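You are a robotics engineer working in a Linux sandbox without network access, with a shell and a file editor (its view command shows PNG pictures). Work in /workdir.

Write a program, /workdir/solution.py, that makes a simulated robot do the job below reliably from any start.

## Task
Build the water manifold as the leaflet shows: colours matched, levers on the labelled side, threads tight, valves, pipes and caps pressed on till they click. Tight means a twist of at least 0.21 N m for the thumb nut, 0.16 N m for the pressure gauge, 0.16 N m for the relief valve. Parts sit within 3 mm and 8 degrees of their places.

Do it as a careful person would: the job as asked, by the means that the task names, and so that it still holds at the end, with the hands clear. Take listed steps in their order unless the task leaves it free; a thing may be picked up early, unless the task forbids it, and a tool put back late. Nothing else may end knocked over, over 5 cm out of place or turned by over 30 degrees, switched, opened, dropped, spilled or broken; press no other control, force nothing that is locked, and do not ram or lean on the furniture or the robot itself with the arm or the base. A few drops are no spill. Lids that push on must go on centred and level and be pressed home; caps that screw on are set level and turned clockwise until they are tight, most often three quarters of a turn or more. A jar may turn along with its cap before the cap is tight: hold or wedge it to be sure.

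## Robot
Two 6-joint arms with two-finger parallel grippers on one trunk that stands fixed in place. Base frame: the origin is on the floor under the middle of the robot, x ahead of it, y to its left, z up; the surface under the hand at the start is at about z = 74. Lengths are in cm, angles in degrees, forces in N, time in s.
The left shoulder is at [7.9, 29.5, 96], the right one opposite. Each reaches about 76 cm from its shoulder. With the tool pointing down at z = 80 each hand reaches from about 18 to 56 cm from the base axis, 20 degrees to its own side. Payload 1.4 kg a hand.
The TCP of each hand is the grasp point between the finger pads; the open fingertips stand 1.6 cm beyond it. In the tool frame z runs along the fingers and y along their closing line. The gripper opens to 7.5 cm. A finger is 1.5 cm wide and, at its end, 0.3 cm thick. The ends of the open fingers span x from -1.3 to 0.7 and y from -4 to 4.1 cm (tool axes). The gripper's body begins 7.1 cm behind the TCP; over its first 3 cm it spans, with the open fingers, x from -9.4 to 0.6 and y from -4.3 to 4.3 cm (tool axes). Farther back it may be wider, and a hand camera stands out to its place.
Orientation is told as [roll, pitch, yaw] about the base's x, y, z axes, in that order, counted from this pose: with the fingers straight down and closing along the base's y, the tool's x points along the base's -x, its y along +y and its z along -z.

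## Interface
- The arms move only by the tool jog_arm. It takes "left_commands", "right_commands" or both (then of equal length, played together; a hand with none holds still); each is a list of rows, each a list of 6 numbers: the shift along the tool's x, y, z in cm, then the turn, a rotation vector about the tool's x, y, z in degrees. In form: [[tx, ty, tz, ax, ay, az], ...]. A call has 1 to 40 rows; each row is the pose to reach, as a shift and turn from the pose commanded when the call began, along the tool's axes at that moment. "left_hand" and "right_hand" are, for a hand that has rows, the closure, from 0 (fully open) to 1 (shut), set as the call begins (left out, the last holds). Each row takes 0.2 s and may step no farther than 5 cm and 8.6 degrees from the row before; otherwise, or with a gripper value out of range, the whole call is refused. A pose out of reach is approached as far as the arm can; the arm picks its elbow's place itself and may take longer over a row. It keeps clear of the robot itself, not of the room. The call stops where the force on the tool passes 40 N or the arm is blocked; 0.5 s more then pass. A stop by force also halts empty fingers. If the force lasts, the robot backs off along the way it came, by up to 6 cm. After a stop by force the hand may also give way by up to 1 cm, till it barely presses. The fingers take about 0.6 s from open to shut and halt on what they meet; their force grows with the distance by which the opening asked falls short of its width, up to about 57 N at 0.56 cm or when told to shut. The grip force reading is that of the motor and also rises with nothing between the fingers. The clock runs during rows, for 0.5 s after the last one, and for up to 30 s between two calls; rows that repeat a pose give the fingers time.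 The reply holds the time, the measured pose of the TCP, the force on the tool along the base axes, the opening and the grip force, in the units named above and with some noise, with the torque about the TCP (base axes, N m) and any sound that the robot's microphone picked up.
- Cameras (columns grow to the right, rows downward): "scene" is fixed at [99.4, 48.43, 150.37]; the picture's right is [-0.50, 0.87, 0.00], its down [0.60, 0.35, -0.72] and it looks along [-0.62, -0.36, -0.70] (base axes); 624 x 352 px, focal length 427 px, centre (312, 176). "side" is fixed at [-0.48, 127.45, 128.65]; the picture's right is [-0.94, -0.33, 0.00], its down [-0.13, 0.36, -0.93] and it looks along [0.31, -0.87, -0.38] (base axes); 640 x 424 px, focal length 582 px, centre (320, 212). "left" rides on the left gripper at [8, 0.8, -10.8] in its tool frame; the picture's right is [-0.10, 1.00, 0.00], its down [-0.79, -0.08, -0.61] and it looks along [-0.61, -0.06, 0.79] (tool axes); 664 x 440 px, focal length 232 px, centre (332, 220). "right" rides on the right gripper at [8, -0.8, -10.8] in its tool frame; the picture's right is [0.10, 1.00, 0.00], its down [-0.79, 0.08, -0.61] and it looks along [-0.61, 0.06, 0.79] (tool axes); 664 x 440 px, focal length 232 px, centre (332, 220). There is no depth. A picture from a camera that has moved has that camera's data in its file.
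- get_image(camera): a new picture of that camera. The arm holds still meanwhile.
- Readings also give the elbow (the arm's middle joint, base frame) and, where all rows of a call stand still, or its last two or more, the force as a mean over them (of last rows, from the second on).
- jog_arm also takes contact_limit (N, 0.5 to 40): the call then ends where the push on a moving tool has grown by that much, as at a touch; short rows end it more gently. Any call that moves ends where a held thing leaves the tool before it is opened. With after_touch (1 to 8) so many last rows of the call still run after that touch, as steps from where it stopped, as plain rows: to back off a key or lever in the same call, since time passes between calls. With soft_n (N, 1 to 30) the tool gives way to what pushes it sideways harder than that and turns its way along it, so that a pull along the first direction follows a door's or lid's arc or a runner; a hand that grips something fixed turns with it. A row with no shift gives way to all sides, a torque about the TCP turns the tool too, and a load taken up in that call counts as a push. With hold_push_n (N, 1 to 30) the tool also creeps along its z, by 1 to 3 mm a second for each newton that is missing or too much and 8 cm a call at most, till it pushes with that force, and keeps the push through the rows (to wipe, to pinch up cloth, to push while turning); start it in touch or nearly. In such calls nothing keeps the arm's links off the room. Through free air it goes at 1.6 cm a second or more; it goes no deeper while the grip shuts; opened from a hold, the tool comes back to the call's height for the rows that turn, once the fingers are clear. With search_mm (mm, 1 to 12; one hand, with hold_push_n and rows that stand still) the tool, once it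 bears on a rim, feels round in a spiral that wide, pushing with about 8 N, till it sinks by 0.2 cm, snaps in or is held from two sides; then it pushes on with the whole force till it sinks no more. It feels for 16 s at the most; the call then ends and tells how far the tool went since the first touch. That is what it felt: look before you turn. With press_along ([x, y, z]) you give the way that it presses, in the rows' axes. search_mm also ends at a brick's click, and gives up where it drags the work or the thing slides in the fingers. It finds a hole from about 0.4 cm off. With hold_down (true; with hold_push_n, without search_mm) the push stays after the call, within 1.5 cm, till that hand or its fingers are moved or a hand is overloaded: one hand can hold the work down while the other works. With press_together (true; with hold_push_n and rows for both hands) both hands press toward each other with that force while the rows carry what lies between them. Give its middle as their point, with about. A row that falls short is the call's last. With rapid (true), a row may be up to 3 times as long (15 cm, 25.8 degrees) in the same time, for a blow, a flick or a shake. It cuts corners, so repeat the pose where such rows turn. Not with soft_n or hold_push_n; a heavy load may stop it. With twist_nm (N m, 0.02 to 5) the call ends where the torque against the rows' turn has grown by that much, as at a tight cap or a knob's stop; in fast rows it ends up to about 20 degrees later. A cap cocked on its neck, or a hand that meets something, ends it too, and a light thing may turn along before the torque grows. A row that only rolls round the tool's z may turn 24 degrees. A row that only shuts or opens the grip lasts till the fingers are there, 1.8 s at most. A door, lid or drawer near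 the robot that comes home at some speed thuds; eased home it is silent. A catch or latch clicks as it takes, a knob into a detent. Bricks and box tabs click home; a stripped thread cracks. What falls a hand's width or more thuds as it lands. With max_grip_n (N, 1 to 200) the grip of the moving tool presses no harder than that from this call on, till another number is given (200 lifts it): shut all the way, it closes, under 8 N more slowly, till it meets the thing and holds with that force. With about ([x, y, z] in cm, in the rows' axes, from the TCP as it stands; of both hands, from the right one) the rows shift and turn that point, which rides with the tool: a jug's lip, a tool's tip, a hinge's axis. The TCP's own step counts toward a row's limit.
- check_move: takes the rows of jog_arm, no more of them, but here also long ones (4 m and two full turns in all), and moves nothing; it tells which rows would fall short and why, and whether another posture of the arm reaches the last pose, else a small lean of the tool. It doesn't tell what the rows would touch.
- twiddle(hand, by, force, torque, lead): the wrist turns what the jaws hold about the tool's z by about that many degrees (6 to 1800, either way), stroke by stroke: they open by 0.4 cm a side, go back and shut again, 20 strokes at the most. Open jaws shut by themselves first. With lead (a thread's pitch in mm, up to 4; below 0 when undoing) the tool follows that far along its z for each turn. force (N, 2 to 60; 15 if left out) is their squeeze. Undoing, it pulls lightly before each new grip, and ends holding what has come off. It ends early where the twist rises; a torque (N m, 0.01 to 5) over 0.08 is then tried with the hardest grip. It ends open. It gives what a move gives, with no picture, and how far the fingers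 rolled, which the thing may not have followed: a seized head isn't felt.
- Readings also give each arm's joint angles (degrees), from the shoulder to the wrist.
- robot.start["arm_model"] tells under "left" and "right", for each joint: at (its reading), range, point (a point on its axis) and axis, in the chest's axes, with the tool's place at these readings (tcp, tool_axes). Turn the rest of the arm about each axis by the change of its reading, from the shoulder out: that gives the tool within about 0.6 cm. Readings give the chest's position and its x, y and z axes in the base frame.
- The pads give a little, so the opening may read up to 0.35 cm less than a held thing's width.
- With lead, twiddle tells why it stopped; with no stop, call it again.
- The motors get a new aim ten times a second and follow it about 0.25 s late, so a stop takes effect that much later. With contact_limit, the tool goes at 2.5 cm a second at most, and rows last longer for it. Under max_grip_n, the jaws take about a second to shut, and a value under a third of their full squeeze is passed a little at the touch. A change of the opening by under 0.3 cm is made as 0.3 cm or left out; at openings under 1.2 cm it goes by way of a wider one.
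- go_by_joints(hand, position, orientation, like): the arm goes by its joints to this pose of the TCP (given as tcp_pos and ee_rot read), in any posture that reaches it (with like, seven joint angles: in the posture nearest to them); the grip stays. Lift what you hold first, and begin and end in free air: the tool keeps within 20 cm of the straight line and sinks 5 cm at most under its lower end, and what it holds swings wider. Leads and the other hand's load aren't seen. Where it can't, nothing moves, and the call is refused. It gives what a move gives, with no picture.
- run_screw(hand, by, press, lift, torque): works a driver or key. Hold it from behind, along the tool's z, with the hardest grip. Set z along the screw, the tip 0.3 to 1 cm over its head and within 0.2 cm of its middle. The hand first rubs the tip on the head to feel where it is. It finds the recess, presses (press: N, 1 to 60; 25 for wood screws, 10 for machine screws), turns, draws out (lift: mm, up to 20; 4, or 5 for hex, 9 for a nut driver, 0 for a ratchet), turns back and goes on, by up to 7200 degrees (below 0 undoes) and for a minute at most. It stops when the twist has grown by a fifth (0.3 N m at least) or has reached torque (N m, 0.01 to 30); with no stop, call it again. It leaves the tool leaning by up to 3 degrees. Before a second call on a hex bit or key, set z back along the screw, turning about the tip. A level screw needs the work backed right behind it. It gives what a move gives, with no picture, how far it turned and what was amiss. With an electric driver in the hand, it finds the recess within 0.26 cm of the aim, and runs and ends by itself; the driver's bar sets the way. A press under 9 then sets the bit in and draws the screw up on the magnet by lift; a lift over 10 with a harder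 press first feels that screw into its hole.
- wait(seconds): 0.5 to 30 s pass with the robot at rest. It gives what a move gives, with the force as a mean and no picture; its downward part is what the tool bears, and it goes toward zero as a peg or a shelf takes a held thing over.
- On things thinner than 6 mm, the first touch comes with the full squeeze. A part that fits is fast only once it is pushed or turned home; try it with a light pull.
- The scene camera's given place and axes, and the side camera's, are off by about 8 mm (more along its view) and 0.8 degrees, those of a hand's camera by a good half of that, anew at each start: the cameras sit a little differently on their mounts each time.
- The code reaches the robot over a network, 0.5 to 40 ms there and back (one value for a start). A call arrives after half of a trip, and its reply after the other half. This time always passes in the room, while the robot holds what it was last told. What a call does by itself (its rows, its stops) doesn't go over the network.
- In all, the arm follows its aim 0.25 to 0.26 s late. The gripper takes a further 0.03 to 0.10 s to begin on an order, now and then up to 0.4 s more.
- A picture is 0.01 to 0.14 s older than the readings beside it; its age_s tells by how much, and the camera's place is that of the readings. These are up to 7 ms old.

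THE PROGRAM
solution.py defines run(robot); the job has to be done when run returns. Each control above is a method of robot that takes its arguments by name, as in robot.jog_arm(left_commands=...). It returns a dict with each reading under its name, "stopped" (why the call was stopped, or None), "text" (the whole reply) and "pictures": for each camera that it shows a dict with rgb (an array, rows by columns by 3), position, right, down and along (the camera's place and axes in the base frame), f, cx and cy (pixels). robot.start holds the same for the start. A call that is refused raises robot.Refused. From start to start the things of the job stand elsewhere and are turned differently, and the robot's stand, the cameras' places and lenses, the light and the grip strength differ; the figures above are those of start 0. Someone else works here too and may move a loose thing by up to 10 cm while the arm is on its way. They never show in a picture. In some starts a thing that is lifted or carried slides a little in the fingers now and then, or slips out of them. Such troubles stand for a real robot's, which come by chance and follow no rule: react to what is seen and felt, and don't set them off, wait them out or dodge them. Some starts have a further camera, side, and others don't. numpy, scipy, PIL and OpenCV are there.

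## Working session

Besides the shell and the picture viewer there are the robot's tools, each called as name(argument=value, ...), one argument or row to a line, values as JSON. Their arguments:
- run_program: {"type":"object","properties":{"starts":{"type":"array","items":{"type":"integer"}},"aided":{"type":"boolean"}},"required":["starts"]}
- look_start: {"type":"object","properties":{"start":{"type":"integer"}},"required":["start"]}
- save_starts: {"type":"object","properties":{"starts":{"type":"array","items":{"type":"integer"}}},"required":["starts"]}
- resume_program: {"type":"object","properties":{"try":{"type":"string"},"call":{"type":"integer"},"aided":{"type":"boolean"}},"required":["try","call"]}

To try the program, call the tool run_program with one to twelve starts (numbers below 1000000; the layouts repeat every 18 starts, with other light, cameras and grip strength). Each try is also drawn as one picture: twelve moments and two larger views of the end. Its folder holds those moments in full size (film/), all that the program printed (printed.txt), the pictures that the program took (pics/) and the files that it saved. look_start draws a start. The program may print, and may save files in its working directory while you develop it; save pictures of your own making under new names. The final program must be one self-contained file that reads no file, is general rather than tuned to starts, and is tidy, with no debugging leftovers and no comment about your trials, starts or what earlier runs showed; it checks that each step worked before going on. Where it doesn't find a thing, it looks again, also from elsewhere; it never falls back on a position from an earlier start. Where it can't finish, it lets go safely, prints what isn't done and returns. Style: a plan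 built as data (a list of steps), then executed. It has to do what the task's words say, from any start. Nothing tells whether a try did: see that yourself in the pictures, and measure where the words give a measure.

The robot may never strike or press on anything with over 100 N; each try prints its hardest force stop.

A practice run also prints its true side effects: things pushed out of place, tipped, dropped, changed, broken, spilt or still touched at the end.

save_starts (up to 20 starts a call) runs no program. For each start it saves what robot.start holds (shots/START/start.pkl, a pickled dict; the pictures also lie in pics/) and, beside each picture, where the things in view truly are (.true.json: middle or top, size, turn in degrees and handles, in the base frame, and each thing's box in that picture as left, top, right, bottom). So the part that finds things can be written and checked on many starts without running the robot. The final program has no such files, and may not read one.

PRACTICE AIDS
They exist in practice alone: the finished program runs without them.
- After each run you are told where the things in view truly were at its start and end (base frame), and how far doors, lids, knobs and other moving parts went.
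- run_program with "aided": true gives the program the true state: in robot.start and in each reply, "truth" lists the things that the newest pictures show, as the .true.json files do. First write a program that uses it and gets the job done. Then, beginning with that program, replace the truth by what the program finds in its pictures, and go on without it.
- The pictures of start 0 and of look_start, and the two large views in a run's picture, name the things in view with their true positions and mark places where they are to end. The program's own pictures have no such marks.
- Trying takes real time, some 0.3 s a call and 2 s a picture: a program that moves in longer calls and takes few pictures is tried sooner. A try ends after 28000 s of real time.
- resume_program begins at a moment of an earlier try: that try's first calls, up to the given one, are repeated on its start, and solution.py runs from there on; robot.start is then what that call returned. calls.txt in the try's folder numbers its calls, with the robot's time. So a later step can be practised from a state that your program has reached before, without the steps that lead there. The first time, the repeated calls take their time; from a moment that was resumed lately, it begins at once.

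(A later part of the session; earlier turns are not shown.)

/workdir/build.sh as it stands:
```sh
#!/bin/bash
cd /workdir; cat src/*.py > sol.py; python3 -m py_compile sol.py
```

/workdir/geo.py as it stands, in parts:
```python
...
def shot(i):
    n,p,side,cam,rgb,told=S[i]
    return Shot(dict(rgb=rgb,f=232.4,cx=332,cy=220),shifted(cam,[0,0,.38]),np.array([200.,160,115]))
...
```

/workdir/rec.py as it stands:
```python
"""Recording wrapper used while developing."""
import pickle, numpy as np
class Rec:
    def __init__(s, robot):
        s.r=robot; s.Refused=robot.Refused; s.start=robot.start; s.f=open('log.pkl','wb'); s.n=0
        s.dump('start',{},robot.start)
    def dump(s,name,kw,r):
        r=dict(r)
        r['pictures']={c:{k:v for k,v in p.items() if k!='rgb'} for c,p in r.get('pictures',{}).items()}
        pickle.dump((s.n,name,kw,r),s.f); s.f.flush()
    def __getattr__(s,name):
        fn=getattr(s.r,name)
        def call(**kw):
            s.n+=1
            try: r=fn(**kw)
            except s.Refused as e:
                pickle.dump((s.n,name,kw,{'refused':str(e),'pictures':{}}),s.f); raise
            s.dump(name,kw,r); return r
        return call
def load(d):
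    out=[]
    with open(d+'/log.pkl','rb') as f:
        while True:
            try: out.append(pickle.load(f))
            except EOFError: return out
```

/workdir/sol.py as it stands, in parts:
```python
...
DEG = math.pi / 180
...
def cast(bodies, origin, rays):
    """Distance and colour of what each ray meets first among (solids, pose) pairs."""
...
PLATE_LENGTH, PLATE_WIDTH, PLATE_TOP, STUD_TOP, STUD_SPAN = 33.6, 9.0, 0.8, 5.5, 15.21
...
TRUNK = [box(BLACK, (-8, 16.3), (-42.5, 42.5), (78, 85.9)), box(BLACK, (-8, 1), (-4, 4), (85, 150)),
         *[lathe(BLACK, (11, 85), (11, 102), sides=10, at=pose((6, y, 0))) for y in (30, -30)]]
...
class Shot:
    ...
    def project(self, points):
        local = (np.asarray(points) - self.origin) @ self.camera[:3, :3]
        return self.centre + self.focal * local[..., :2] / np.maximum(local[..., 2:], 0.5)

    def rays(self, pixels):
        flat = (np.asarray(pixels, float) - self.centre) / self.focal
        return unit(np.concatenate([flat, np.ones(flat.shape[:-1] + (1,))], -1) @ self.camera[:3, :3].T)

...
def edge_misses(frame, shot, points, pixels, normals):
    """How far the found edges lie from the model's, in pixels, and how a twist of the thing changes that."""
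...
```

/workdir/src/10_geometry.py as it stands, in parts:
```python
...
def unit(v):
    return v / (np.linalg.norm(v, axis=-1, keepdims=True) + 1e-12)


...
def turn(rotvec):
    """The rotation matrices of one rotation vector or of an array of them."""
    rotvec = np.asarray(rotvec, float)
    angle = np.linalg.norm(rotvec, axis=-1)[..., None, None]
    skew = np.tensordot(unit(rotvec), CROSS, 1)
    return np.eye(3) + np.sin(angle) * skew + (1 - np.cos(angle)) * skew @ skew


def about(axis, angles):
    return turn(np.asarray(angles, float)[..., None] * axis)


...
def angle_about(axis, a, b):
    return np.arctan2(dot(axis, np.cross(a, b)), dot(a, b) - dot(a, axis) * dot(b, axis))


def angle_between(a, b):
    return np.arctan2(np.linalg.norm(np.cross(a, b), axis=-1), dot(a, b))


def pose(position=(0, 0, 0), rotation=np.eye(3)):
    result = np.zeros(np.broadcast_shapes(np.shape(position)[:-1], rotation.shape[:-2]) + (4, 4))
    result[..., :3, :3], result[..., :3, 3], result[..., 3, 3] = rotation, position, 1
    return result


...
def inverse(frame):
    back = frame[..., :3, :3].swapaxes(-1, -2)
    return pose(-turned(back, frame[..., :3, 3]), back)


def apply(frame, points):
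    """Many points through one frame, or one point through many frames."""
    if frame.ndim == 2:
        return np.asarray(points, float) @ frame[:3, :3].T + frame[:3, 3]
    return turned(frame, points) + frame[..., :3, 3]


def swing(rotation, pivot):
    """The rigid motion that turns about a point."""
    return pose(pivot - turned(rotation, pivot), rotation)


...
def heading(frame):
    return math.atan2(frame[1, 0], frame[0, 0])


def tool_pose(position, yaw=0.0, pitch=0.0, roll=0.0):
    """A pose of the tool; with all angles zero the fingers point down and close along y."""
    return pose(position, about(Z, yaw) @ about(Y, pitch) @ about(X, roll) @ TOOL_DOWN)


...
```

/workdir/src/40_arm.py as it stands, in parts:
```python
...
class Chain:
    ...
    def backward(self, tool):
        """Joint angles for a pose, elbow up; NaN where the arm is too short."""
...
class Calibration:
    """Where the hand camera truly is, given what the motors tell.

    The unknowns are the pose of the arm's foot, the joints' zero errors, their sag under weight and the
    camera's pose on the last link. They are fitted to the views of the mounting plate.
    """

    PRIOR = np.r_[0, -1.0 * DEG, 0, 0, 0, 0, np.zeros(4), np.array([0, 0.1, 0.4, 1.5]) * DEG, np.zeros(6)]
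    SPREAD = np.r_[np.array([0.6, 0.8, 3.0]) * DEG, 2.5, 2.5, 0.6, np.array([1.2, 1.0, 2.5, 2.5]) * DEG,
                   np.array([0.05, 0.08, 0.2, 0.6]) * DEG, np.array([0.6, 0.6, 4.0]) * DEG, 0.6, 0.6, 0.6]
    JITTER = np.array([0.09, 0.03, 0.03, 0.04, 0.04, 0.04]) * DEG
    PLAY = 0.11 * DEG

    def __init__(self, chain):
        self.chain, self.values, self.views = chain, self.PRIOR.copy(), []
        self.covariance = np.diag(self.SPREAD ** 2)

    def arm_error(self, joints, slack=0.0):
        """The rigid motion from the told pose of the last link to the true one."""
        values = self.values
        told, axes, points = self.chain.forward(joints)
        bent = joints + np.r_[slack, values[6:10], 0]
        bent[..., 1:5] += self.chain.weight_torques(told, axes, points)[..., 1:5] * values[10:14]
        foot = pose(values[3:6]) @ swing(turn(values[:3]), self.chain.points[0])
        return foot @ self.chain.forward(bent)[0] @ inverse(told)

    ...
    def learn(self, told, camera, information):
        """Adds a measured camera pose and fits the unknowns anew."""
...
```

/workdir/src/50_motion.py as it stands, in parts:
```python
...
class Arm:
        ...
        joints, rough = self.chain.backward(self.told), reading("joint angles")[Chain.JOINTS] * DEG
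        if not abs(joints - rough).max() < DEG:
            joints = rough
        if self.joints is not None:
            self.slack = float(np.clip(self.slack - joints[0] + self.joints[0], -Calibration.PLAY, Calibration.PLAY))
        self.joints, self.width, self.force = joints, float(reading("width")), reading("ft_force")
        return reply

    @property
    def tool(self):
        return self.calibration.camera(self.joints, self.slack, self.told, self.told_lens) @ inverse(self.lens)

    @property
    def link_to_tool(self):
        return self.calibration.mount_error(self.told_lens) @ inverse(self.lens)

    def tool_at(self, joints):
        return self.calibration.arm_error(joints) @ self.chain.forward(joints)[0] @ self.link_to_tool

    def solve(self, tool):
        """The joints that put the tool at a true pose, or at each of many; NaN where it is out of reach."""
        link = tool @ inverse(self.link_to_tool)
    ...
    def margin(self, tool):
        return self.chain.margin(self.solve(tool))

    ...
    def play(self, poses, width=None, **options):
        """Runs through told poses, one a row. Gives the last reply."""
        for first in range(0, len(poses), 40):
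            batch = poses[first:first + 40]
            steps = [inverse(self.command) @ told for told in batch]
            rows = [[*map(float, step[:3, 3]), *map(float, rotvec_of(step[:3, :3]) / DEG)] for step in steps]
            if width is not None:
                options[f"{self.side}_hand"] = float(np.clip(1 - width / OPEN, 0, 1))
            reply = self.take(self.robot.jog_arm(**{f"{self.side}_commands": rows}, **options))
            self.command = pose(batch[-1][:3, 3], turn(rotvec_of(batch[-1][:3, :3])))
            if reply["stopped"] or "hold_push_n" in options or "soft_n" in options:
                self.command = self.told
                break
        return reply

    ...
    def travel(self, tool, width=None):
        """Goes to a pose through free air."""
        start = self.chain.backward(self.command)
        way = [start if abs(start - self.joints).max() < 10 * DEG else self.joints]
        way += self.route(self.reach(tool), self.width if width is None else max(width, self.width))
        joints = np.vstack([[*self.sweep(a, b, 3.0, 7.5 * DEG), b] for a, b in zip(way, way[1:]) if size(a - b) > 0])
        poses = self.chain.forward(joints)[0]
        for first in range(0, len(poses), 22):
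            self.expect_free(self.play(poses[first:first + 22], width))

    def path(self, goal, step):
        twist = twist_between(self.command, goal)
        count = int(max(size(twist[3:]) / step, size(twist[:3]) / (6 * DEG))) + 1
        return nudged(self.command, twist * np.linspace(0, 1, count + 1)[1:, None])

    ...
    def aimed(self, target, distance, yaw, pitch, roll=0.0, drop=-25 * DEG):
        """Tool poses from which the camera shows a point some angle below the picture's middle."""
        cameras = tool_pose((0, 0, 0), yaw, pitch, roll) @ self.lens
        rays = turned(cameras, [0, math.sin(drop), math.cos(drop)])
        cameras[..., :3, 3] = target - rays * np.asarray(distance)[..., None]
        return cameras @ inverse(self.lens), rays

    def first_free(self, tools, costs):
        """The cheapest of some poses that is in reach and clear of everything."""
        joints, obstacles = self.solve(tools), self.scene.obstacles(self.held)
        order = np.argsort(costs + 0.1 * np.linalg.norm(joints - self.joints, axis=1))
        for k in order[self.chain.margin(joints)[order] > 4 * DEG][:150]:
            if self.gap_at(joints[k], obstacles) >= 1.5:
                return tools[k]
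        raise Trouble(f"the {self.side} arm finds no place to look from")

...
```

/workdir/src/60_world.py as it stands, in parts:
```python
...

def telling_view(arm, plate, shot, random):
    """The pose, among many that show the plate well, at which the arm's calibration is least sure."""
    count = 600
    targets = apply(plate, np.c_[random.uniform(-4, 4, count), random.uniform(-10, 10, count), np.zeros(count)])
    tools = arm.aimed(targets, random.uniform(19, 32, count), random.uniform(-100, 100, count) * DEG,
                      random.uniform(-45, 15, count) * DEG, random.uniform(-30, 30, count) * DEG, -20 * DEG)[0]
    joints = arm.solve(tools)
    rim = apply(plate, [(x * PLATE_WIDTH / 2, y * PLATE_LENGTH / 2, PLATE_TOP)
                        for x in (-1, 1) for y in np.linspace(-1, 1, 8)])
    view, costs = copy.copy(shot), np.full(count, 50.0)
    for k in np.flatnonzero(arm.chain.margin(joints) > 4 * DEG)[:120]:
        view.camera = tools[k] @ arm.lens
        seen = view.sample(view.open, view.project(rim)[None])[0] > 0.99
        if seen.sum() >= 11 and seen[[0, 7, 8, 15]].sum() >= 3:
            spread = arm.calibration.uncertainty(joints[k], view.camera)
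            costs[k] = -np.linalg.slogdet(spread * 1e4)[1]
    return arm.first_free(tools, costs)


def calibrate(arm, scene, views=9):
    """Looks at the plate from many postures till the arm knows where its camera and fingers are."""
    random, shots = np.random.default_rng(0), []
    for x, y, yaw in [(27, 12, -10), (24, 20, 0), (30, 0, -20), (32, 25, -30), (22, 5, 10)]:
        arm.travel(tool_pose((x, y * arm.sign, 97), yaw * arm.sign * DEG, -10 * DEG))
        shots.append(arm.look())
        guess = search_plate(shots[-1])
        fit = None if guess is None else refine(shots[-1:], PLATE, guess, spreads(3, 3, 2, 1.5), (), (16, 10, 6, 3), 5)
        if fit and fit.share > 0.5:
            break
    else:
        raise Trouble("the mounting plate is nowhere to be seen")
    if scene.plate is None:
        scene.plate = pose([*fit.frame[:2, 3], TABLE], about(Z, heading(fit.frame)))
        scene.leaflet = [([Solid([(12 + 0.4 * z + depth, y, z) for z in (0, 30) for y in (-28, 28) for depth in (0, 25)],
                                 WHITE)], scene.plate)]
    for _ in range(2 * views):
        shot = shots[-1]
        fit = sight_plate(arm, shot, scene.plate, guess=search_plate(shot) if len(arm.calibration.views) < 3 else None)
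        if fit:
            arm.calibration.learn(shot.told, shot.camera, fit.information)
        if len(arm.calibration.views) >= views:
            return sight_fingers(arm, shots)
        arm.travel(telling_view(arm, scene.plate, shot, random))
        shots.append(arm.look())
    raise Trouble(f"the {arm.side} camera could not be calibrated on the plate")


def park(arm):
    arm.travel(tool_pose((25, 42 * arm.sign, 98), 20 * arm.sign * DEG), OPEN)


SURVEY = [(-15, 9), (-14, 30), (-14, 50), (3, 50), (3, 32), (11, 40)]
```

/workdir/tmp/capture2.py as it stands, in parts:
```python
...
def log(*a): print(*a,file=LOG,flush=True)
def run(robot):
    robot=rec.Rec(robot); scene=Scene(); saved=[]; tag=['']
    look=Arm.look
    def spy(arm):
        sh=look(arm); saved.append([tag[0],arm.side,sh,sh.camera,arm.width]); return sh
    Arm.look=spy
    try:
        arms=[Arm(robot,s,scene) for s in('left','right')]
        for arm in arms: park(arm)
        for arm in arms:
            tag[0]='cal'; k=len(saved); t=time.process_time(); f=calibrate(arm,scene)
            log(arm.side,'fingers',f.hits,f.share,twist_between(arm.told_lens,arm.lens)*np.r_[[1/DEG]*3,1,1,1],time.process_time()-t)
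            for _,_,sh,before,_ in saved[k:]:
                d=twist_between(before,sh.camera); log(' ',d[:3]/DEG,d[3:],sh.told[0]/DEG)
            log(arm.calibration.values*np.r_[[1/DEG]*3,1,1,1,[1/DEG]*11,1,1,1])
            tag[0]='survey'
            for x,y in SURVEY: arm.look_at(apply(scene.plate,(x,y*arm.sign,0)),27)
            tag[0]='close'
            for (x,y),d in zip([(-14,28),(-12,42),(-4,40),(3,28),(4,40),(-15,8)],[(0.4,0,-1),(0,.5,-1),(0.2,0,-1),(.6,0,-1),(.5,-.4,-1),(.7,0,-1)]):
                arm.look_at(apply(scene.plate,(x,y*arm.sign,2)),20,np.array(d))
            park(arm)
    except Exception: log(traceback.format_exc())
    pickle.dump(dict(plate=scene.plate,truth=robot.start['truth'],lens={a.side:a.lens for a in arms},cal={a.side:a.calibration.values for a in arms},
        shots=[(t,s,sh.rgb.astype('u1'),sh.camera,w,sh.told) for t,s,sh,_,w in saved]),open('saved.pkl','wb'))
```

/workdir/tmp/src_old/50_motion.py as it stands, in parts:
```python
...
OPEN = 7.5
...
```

View /workdir/tmp/a.png

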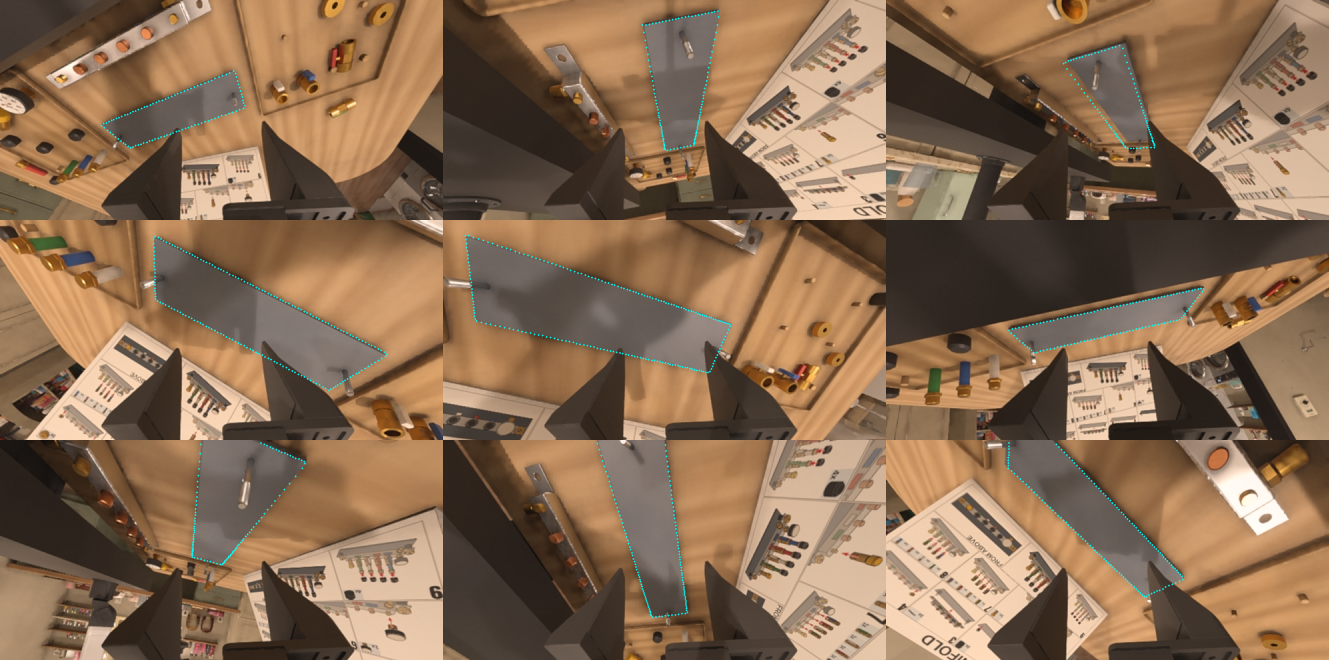

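```bash
cd /workdir && ./py - <<'E'
import rec,re
L=rec.load('runs/009_start1')
keys=('time','left_','right_','chest')
for n,name,kw,r in L:
    if name=='jog_arm' and 'text' in r:
        x=[l for l in r['text'].split('\n') if not l.startswith(keys)]
        if x: print(n,x)
print(L[121][3].keys())
E
```

```text
5 ["left joints allow a turn about the tool's z of: [110.0, -130.0]"]
6 ["right joints allow a turn about the tool's z of: [130.0, -110.0]"]
7 ["left joints allow a turn about the tool's z of: [150.0, -90.0]"]
10 ["left joints allow a turn about the tool's z of: [60.0, -180.0]"]
13 ["left joints allow a turn about the tool's z of: [20.0, -220.0]"]
16 ["left joints allow a turn about the tool's z of: [190.0, -50.0]"]
17 ["left joints allow a turn about the tool's z of: [200.0, -40.0]"]
20 ["left joints allow a turn about the tool's z of: [50.0, -50.0]"]
23 ["left joints allow a turn about the tool's z of: [60.0, -30.0]"]
26 ["left joints allow a turn about the tool's z of: [70.0, -170.0]"]
29 ["left joints allow a turn about the tool's z of: [70.0, -170.0]"]
32 ["left joints allow a turn about the tool's z of: [220.0, -20.0]"]
35 ["left joints allow a turn about the tool's z of: [50.0, -20.0]"]
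38 ["left joints allow a turn about the tool's z of: [170.0, -70.0]"]
41 ["left joints allow a turn about the tool's z of: [130.0, -110.0]"]
44 ["left joints allow a turn about the tool's z of: [100.0, -140.0]"]
47 ["left joints allow a turn about the tool's z of: [60.0, -180.0]"]
50 ["left joints allow a turn about the tool's z of: [70.0, -170.0]"]
53 ["left joints allow a turn about the tool's z of: [30.0, -210.0]"]
56 ["left joints allow a turn about the tool's z of: [150.0, -100.0]"]
59 ["left joints allow a turn about the tool's z of: [180.0, -70.0]"]
62 ["left joints allow a turn about the tool's z of: [120.0, -130.0]"]
65 ["left joints allow a turn about the tool's z of: [120.0, -120.0]"]
68 ["left joints allow a turn about the tool's z of: [70.0, -170.0]"]
71 ["left joints allow a turn about the tool's z of: [70.0, -60.0]"]
74 ["left joints allow a turn about the tool's z of: [110.0, -130.0]"]
75 ["right joints allow a turn about the tool's z of: [90.0, -150.0]"]
78 ["right joints allow a turn about the tool's z of: [0.0, -30.0]"]
81 ["right joints allow a turn about the tool's z of: [180.0, -60.0]"]
82 ["right joints allow a turn about the tool's z of: [190.0, -50.0]"]
85 ["right joints allow a turn about the tool's z of: [90.0, -110.0]"]
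88 ["right joints allow a turn about the tool's z of: [80.0, -160.0]"]
91 ["right joints allow a turn about the tool's z of: [30.0, -210.0]"]
94 ["right joints allow a turn about the tool's z of: [20.0, -220.0]"]
97 ["right joints allow a turn about the tool's z of: [170.0, -70.0]"]
100 ["right joints allow a turn about the tool's z of: [210.0, -30.0]"]
103 ["right joints allow a turn about the tool's z of: [140.0, -100.0]"]
106 ["right joints allow a turn about the tool's z of: [150.0, -90.0]"]
109 ["right joints allow a turn about the tool's z of: [180.0, -70.0]"]
112 ["right joints allow a turn about the tool's z of: [200.0, -30.0]"]
115 ["right joints allow a turn about the tool's z of: [190.0, -50.0]"]
118 ["right joints allow a turn about the tool's z of: [220.0, -20.0]"]
121 ["right hand out of reach, approached as far as the arm can: row 12 (row 12: the arm would meet the robot's body; short by 0.9 cm and 4.0 degrees)", "right joints allow a turn about the tool's z of: [0.0, -110.0]"]
dict_keys(['stopped', 'text', 'time', 'left_tcp_pos', 'left_ee_rot', 'left_ft_force', 'left_moment', 'left_width', 'left_gripper_force', 'left_joint angles', 'left_elbow', 'right_tcp_pos', 'right_ee_rot', 'right_ft_force', 'right_moment', 'right_width', 'right_gripper_force', 'right_joint angles', 'right_elbow', 'right hand out of reach, approached as far as the arm can', "right joints allow a turn about the tool's z of", 'chest position', 'chest axes', 'truth', 'pictures'])
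```

```bash
cd /workdir && python3 - <<'E'
s=open('src/50_motion.py').read()
s=s.replace('''            if reply["stopped"] or "hold_push_n" in options or "soft_n" in options:
''','''            if "out of reach" in reply["text"] and not reply["stopped"]:
                reply["stopped"] = "a row fell short"
            if reply["stopped"] or "hold_push_n" in options or "soft_n" in options:
''')
s=s.replace('''        start = self.chain.backward(self.command)
        way = [start if abs(start - self.joints).max() < 10 * DEG else self.joints]
''','''        if not abs(self.chain.backward(self.command) - self.joints).max() < 10 * DEG:
            self.play(self.path(self.told, 2.0))
        way = [self.chain.backward(self.command)]
''')
open('src/50_motion.py','w').write(s)
s=open('src/40_arm.py').read()
s=s.replace("np.array([0.6, 0.8, 3.0]) * DEG, 2.5, 2.5, 0.6,","np.array([0.6, 0.8, 8.0]) * DEG, 6.0, 6.0, 0.6,")
s=s.replace('''        foot = pose(values[3:6]) @ swing(turn(values[:3]), self.chain.points[0])
        return foot @ self.chain''','''        return self.foot @ self.chain''')
s=s.replace('''    def arm_error(self''','''    @property
    def foot(self):
        """The rigid motion from the told pose of the arm's foot to the true one."""
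        return pose(self.values[3:6]) @ swing(turn(self.values[:3]), self.chain.points[0])

    def arm_error(self''')
open('src/40_arm.py','w').write(s)
s=open('src/60_world.py').read()
s=s.replace('''    tools = arm.aimed(targets, random.uniform(19, 32, count), random.uniform(-100, 100, count) * DEG,
                      random.uniform(-45, 15, count) * DEG, random.uniform(-30, 30, count) * DEG, -20 * DEG)[0]
''','''    tools, rays = arm.aimed(targets, random.uniform(19, 30, count), random.uniform(-100, 100, count) * DEG,
                            random.uniform(-40, 15, count) * DEG, random.uniform(-30, 30, count) * DEG, -20 * DEG)
''')
s=s.replace("np.flatnonzero(arm.chain.margin(joints) > 4 * DEG)[:120]","np.flatnonzero((arm.chain.margin(joints) > 4 * DEG) & (rays[:, 2] < -0.8))[:150]").replace("count = 600","count = 1500")
s=s.replace('''            costs[k] = -np.linalg.slogdet(spread * 1e4)[1]
''','''            gain = spread @ plate_information(view, plate, rim[seen])
            costs[k] = -np.linalg.slogdet(np.eye(6) + gain)[1]
''')
s=s.replace('''def telling_view(''','''def plate_information(shot, plate, rim):
    """About how much these points of the plate's rim would tell of the camera's pose."""
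    pixels = shot.project(rim)
    ends = abs(apply(inverse(plate), rim)[:, 1]) > PLATE_LENGTH / 2 - 0.1
    slopes = []
    for axis, use in ((plate[:3, 1], np.ones(len(rim), bool)), (plate[:3, 0], ends)):
        normals = unit((shot.project(rim + 0.1 * axis) - pixels) @ [[0, -1], [1, 0]])
        slopes.append(edge_misses(pose(shot.origin), shot, (rim - shot.origin)[use], pixels[use], normals[use])[1])
    slopes = np.vstack(slopes)
    return 4 * slopes.T @ slopes


def telling_view(''')
s=s.replace("at which the arm's calibration is least sure","that adds most to the arm's calibration")
s=s.replace('''            arm.calibration.learn(shot.told, shot.camera, fit.information)
        if len''','''            arm.calibration.learn(shot.told, shot.camera, fit.information)
            scene.trunk = arm.calibration.foot
        if len''')
s=s.replace('''def park(arm):''','''def place_trunk(arms, scene):
    """Puts the robot's own body into the scene, between the two arms' feet."""
    told = np.array([arm.chain.points[0] for arm in arms])
    true = np.array([apply(arm.calibration.foot, arm.chain.points[0]) for arm in arms])
    rotation = about(Z, angle_about(Z, told[0] - told[1], true[0] - true[1]))
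    scene.trunk = pose((true.mean(0) - rotation @ told.mean(0)) * [1, 1, 0], rotation)


def park(arm):''')
s=s.replace("arm.travel(tool_pose((25, 42 * arm.sign, 98), 20 * arm.sign * DEG), OPEN)","arm.travel(arm.calibration.foot @ tool_pose((27, 42 * arm.sign, 98), 20 * arm.sign * DEG), OPEN)")
s=s.replace("arm.travel(tool_pose((x, y * arm.sign, 97), yaw * arm.sign * DEG, -10 * DEG))","arm.travel(tool_pose((x, y * arm.sign, 96), yaw * arm.sign * DEG, -10 * DEG))")
open('src/60_world.py','w').write(s)
s=open('tmp/capture2.py').read()
s=s.replace("            tag[0]='survey'\n","            park(arm)\n        place_trunk(arms,scene); log('plate in base',(inverse(scene.trunk)@scene.plate)[:2,3],heading(inverse(scene.trunk)@scene.plate)/DEG,robot.start['truth'][0]['centre'])\n        for arm in arms:\n            tag[0]='survey'\n")
open('tmp/capture2.py','w').write(s)
E
./build.sh; cp tmp/capture2.py solution.py
```

```text
(no output)
```

run_program(
  starts=[1,7,26],
  aided=true,
)

```text
start 1: the program ran to its end; ended at 158 s after 117 calls; force stops 0; side effects: none; picture: runs/010_start1/film.png
truly, at the start (base frame, cm): mounting plate middle [35.5, -1.0, 76.7], turned -90.0 degrees; manifold bar middle [19.0, -1.6, 76.1], turned -90.0 degrees; spacer sleeve middle [18.2, 46.2, 75.1], turned 6.0 degrees; spacer sleeve middle [19.4, 41.5, 75.5], turned 74.0 degrees; thumb nut middle [31.3, 40.3, 75.2], turned 115.0 degrees; thumb nut middle [27.3, 32.7, 75.2], turned -155.0 degrees; blue lever valve middle [37.5, 28.7, 76.9], turned -90.0 degrees; blue pipe middle [38.5, -30.7, 77.8], turned -90.0 degrees; test cap middle [31.0, -25.1, 75.5], turned -90.0 degrees; red lever valve middle [36.1, 35.5, 75.4], turned -89.0 degrees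; red pipe middle [35.5, -49.4, 74.9], turned -87.0 degrees; test cap middle [26.4, -40.9, 75.5], turned 89.0 degrees; white lever valve middle [37.5, 23.1, 76.9], turned -90.0 degrees; white pipe middle [38.5, -25.1, 77.8], turned -90.0 degrees; test cap middle [31.0, -36.3, 75.5], turned -90.0 degrees; green lever valve middle [49.3, 37.7, 75.0], turned 16.0 degrees
truly, at the end (base frame, cm): mounting plate middle [35.5, -1.0, 76.7], turned -90.0 degrees; manifold bar middle [19.0, -1.6, 76.1], turned -90.0 degrees; spacer sleeve middle [18.2, 46.2, 75.1], turned 6.0 degrees; spacer sleeve middle [19.4, 41.5, 75.5], turned 74.0 degrees; thumb nut middle [31.3, 40.3, 75.2], turned 115.0 degrees; thumb nut middle [27.3, 32.7, 75.2], turned -155.0 degrees; blue lever valve middle [37.5, 28.7, 76.9], turned -90.0 degrees; blue pipe middle [38.5, -30.7, 77.8], turned -90.0 degrees; test cap middle [31.0, -25.1, 75.5], turned -90.0 degrees; red lever valve middle [36.1, 35.5, 75.4], turned -89.0 degrees; red pipe middle [35.5, -49.4, 74.9], turned -87.0 degrees; test cap middle [26.4, -40.9, 75.5], turned 89.0 degrees; white lever valve middle [37.5, 23.1, 76.9], turned -90.0 degrees; white pipe middle [38.5, -25.1, 77.8], turned -90.0 degrees; test cap middle [31.0, -36.3, 75.5], turned -90.0 degrees; green lever valve middle [49.3, 37.7, 75.0], turned 16.0 degrees

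start 7: the program ran to its end; ended at 199 s after 139 calls; force stops 0; side effects: none; picture: runs/010_start7/film.png
truly, at the start (base frame, cm): mounting plate middle [50.5, 14.0, 76.7], turned -90.0 degrees; manifold bar middle [33.7, 15.5, 76.1], turned -86.0 degrees; spacer sleeve middle [37.6, 50.8, 75.5], turned -40.0 degrees; spacer sleeve middle [34.4, 45.9, 75.5], turned -159.0 degrees; thumb nut middle [44.7, 56.0, 75.2], turned 164.0 degrees; thumb nut middle [44.0, 47.5, 75.2], turned -125.0 degrees; blue lever valve middle [52.5, 43.7, 76.9], turned -90.0 degrees; blue pipe middle [53.5, -15.7, 77.8], turned -90.0 degrees; test cap middle [46.0, -10.1, 75.5], turned -90.0 degrees; red lever valve middle [55.5, 55.7, 75.4], turned 139.0 degrees; red pipe middle [58.9, -36.3, 74.9], turned 169.0 degrees; test cap middle [37.2, -8.2, 75.5], turned -6.0 degrees; white lever valve middle [63.5, 43.0, 75.0], turned 117.0 degrees; white pipe middle [53.5, -10.1, 77.8], turned -90.0 degrees; test cap middle [46.0, -21.3, 75.5], turned -90.0 degrees; green lever valve middle [61.6, 54.1, 75.0], turned 89.0 degrees
truly, at the end (base frame, cm): mounting plate middle [50.5, 14.0, 76.7], turned -90.0 degrees; manifold bar middle [33.7, 15.5, 76.1], turned -86.0 degrees; spacer sleeve middle [37.6, 50.8, 75.5], turned -40.0 degrees; spacer sleeve middle [34.4, 45.9, 75.5], turned -159.0 degrees; thumb nut middle [44.7, 56.0, 75.2], turned 164.0 degrees; thumb nut middle [44.0, 47.5, 75.2], turned -125.0 degrees; blue lever valve middle [52.5, 43.7, 76.9], turned -90.0 degrees; blue pipe middle [53.5, -15.7, 77.8], turned -90.0 degrees; test cap middle [46.0, -10.1, 75.5], turned -90.0 degrees; red lever valve middle [55.5, 55.7, 75.4],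 turned 139.0 degrees; red pipe middle [58.9, -36.3, 74.9], turned 169.0 degrees; test cap middle [37.2, -8.2, 75.5], turned -6.0 degrees; white lever valve middle [63.5, 43.0, 75.0], turned 117.0 degrees; white pipe middle [53.5, -10.1, 77.8], turned -90.0 degrees; test cap middle [46.0, -21.3, 75.5], turned -90.0 degrees; green lever valve middle [61.6, 54.1, 75.0], turned 89.0 degrees

start 26: the program ran to its end; ended at 186 s after 137 calls; force stops 0; side effects: none; picture: runs/010_start26/film.png
truly, at the start (base frame, cm): mounting plate middle [40.5, -1.0, 76.7], turned -90.0 degrees; manifold bar middle [26.1, -1.9, 76.1], turned -87.0 degrees; spacer sleeve middle [29.9, 46.0, 75.1], turned 109.0 degrees; spacer sleeve middle [22.7, 29.4, 75.5], turned -40.0 degrees; thumb nut middle [24.8, 34.9, 75.2], turned 68.0 degrees; thumb nut middle [24.1, 47.9, 74.8], turned -158.0 degrees; blue lever valve middle [48.0, 32.2, 76.9], turned 100.0 degrees; blue pipe middle [43.5, -30.7, 77.8], turned -90.0 degrees; test cap middle [36.0, -25.1, 75.5], turned -90.0 degrees; red lever valve middle [39.6, 40.4, 75.4], turned 44.0 degrees; red pipe middle [28.9, -49.8, 74.9], turned -124.0 degrees; test cap middle [36.0, -30.7, 75.5], turned -90.0 degrees; white lever valve middle [42.5, 23.1, 76.9], turned -90.0 degrees; white pipe middle [54.6, -39.1, 74.9], turned -125.0 degrees; test cap middle [36.0, -36.3, 75.5], turned -90.0 degrees; green lever valve middle [39.6, 34.0, 75.4], turned 148.0 degrees
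truly, at the end (base frame, cm): mounting plate middle [40.5, -1.0, 76.7], turned -90.0 degrees; manifold bar middle [26.1, -1.9, 76.1], turned -87.0 degrees; spacer sleeve middle [29.9, 46.0, 75.1], turned 109.0 degrees; spacer sleeve middle [22.7, 29.4, 75.5], turned -40.0 degrees; thumb nut middle [24.8, 34.9, 75.2], turned 68.0 degrees; thumb nut middle [24.1, 47.9, 74.8], turned -158.0 degrees; blue lever valve middle [48.0, 32.2, 76.9], turned 100.0 degrees; blue pipe middle [43.5, -30.7, 77.8], turned -90.0 degrees; test cap middle [36.0, -25.1, 75.5], turned -90.0 degrees; red lever valve middle [39.6, 40.4, 75.4], turned 44.0 degrees; red pipe middle [28.9, -49.8, 74.9], turned -124.0 degrees; test cap middle [36.0, -30.7, 75.5], turned -90.0 degrees; white lever valve middle [42.5, 23.1, 76.9], turned -90.0 degrees; white pipe middle [54.6, -39.1, 74.9], turned -125.0 degrees; test cap middle [36.0, -36.3, 75.5], turned -90.0 degrees; green lever valve middle [39.6, 34.0, 75.4], turned 148.0 degrees
```

```bash
cd /workdir; for s in 1 7 26; do grep -v '^  \[' runs/010_start$s/dbg.txt | cut -c1-200; done; grep '^  \[' runs/010_start7/dbg.txt | cut -c1-60; python3 -c "
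import json
for t in json.load(open('shots/8/pics/000_scene.true.json'))['things'][:5]: print(t['name'],t['centre'])"
```

```text
left fingers 1542 0.7168758716875872 [ 0.29  0.51 -0.22 -0.6   0.07  0.17] 2.406573941
[ 0.33 -0.38  6.14 -1.71 -4.93 -0.2  -1.76  0.74  1.57  1.8   0.08  0.14  0.44  0.22  0.12 -0.11  5.56 -0.41  1.07  0.14]
right fingers 1373 0.6409897292250234 [-0.23  0.19  0.37 -0.23  0.33 -0.04] 2.569264438
[-0.26 -1.14  5.99  5.31 -3.49 -0.12  0.68 -0.14  2.61 -0.25  0.01  0.1   0.4   1.   -0.75 -0.38 -2.18 -0.08 -0.57 -0.12]
plate in base [34.47 -1.35] -1.1066975926864566 [35.5, -1.0, 76.7]
Traceback (most recent call last):
  File "solution.py", line 29, in run
    arm.look_at(apply(scene.plate,(x,y*arm.sign,2)),20,np.array(d))
    ~~~~~~~~~~~^^^^^^^^^^^^^^^^^^^^^^^^^^^^^^^^^^^^^^^^^^^^^^^^^^^^
  File "/workdir/sol.py", line 896, in look_at
    self.travel(self.first_free(tools, angle_between(rays, along) + abs(far / distance - 1) + 0.3 * abs(roll)))
                ~~~~~~~~~~~~~~~^^^^^^^^^^^^^^^^^^^^^^^^^^^^^^^^^^^^^^^^^^^^^^^^^^^^^^^^^^^^^^^^^^^^^^^^^^^^^^^
  File "/workdir/sol.py", line 889, in first_free
    raise Trouble(f"the {self.side} arm finds no place to look from")
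sol.Trouble: the right arm finds no place to look from

left fingers 1290 0.654490106544901 [ 0.3   0.71 -0.05  0.24  0.38 -0.  ] 2.393684635
[ 0.13 -0.55 -0.67  1.54  0.2  -0.19 -0.82 -0.19  0.57 -0.49  0.05  0.1   0.53  0.76  0.3   0.39 -0.87  0.46  0.27  0.22]
right fingers 1346 0.6006247211066488 [ 0.58  0.36 -0.12 -0.44 -0.48 -0.78] 2.1848446119999996
[ 0.1  -0.89 -0.76  0.93 -0.19  0.03  0.88 -0.45  0.56 -1.01  0.02  0.04  0.44  1.3   0.47  0.01 -0.99 -0.4  -0.64 -0.87]
plate in base [50.23 13.93] 0.16631458709435587 [50.5, 14.0, 76.7]
left fingers 1386 0.6814159292035398 [ 0.41  0.64  0.01  0.31 -0.19 -0.67] 2.387665729
[-0.08 -1.5  -0.98 -0.71  0.99 -0.2   1.05 -0.7  -1.25  1.06  0.02  0.09  0.68  0.77  0.6   0.17 -2.54  0.5  -0.73 -0.74]
right fingers 1256 0.5719489981785064 [-0.16  0.81  0.27 -0.62  0.44 -0.58] 2.257055237
[ 0.29 -0.47 -0.96 -1.24  0.51  0.4   1.8  -0.63 -1.56 -0.86 -0.03  0.08  0.3   0.45 -0.19  0.05  1.37 -0.31  0.68 -0.82]
plate in base [40.99 -1.03] -0.04232986489009953 [40.5, -1.0, 76.7]
  [2.25 0.53 3.85] [ 0.51 -3.86 -0.56] [ 38.75   2.61 106.07
  [-1.78 -0.04 -3.2 ] [ 2.57  2.23 -0.25] [  5.65  48.85  54
  [-0.28 -0.09 -0.36] [ 0.06  0.28 -0.04] [-4.13 28.24 99.1 
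  [ 0.59  0.57 -0.29] [0.22 0.21 0.08] [ 31.6   64.56  29.91
  [ 0.37 -1.88  0.09] [-0.8  -0.17 -0.46] [31.07 27.11 91.75
  [-0.18  0.66  0.16] [0.13 0.29 0.27] [12.54 53.12 51.54 66
  [ 0.57  0.79 -0.05] [ 0.36 -0.25  0.21] [  8.89  45.4   68
  [0.3  0.74 0.01] [ 0.42 -0.23  0.23] [ 35.07  13.66 114.89
  [ 0.03  0.16 -0.08] [0.13 0.   0.09] [27.07 55.11 49.32 64
  [0.   1.19 0.35] [ 1.81 -0.84  0.82] [ 38.78   2.54 105.94
  [-0.45  0.02 -0.42] [-0.02  0.47  0.13] [ 46.57  58.63  44
  [-0.01 -0.01  0.05] [ 0.05 -0.84 -0.15] [26.48 69.52 23.6 
  [-0.25 -0.06  0.  ] [-0.05 -0.03  0.06] [38.77 48.34 63.31
  [0.1  0.08 0.11] [-0.09  0.07  0.08] [38.84 65.61 31.67 62
  [ 0.31 -0.08  0.1 ] [ 0.06 -0.24 -0.15] [ 39.62  54.61  52
  [0.01 0.09 0.15] [-0.03  0.02  0.03] [28.4  46.53 70.41 45
  [ 0.06  0.01 -0.02] [-0.02 -0.02 -0.09] [ 39.8   56.5   47
  [-0.09 -0.22  0.08] [-0.09 -0.01  0.03] [39.23 67.16 26.71
mounting plate [40.5, -1.0, 76.7]
manifold bar [26.1, -1.9, 76.1]
spacer sleeve [29.9, 46.0, 75.1]
spacer sleeve [22.7, 29.4, 75.5]
thumb nut [24.8, 34.9, 75.2]
```

```bash
cd /workdir && python3 - <<'E'
s=open('src/50_motion.py').read()
s=s.replace("[order] > 4 * DEG][:150]:","[order] > 4 * DEG][:600]:")
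s=s.replace('''        self.travel(self.first_free(tools, angle_between(rays, along) + abs(far / distance - 1) + 0.3 * abs(roll)))
''','''        hidden = np.isfinite(cast([(TRUNK, self.scene.trunk)], target + 2 * Z, -rays)[0])
        costs = angle_between(rays, along) + abs(far / distance - 1) + 0.3 * abs(roll) + 5 * hidden
        self.travel(self.first_free(tools, costs))
''')
open('src/50_motion.py','w').write(s)
E
./build.sh
```

```text
(no output)
```

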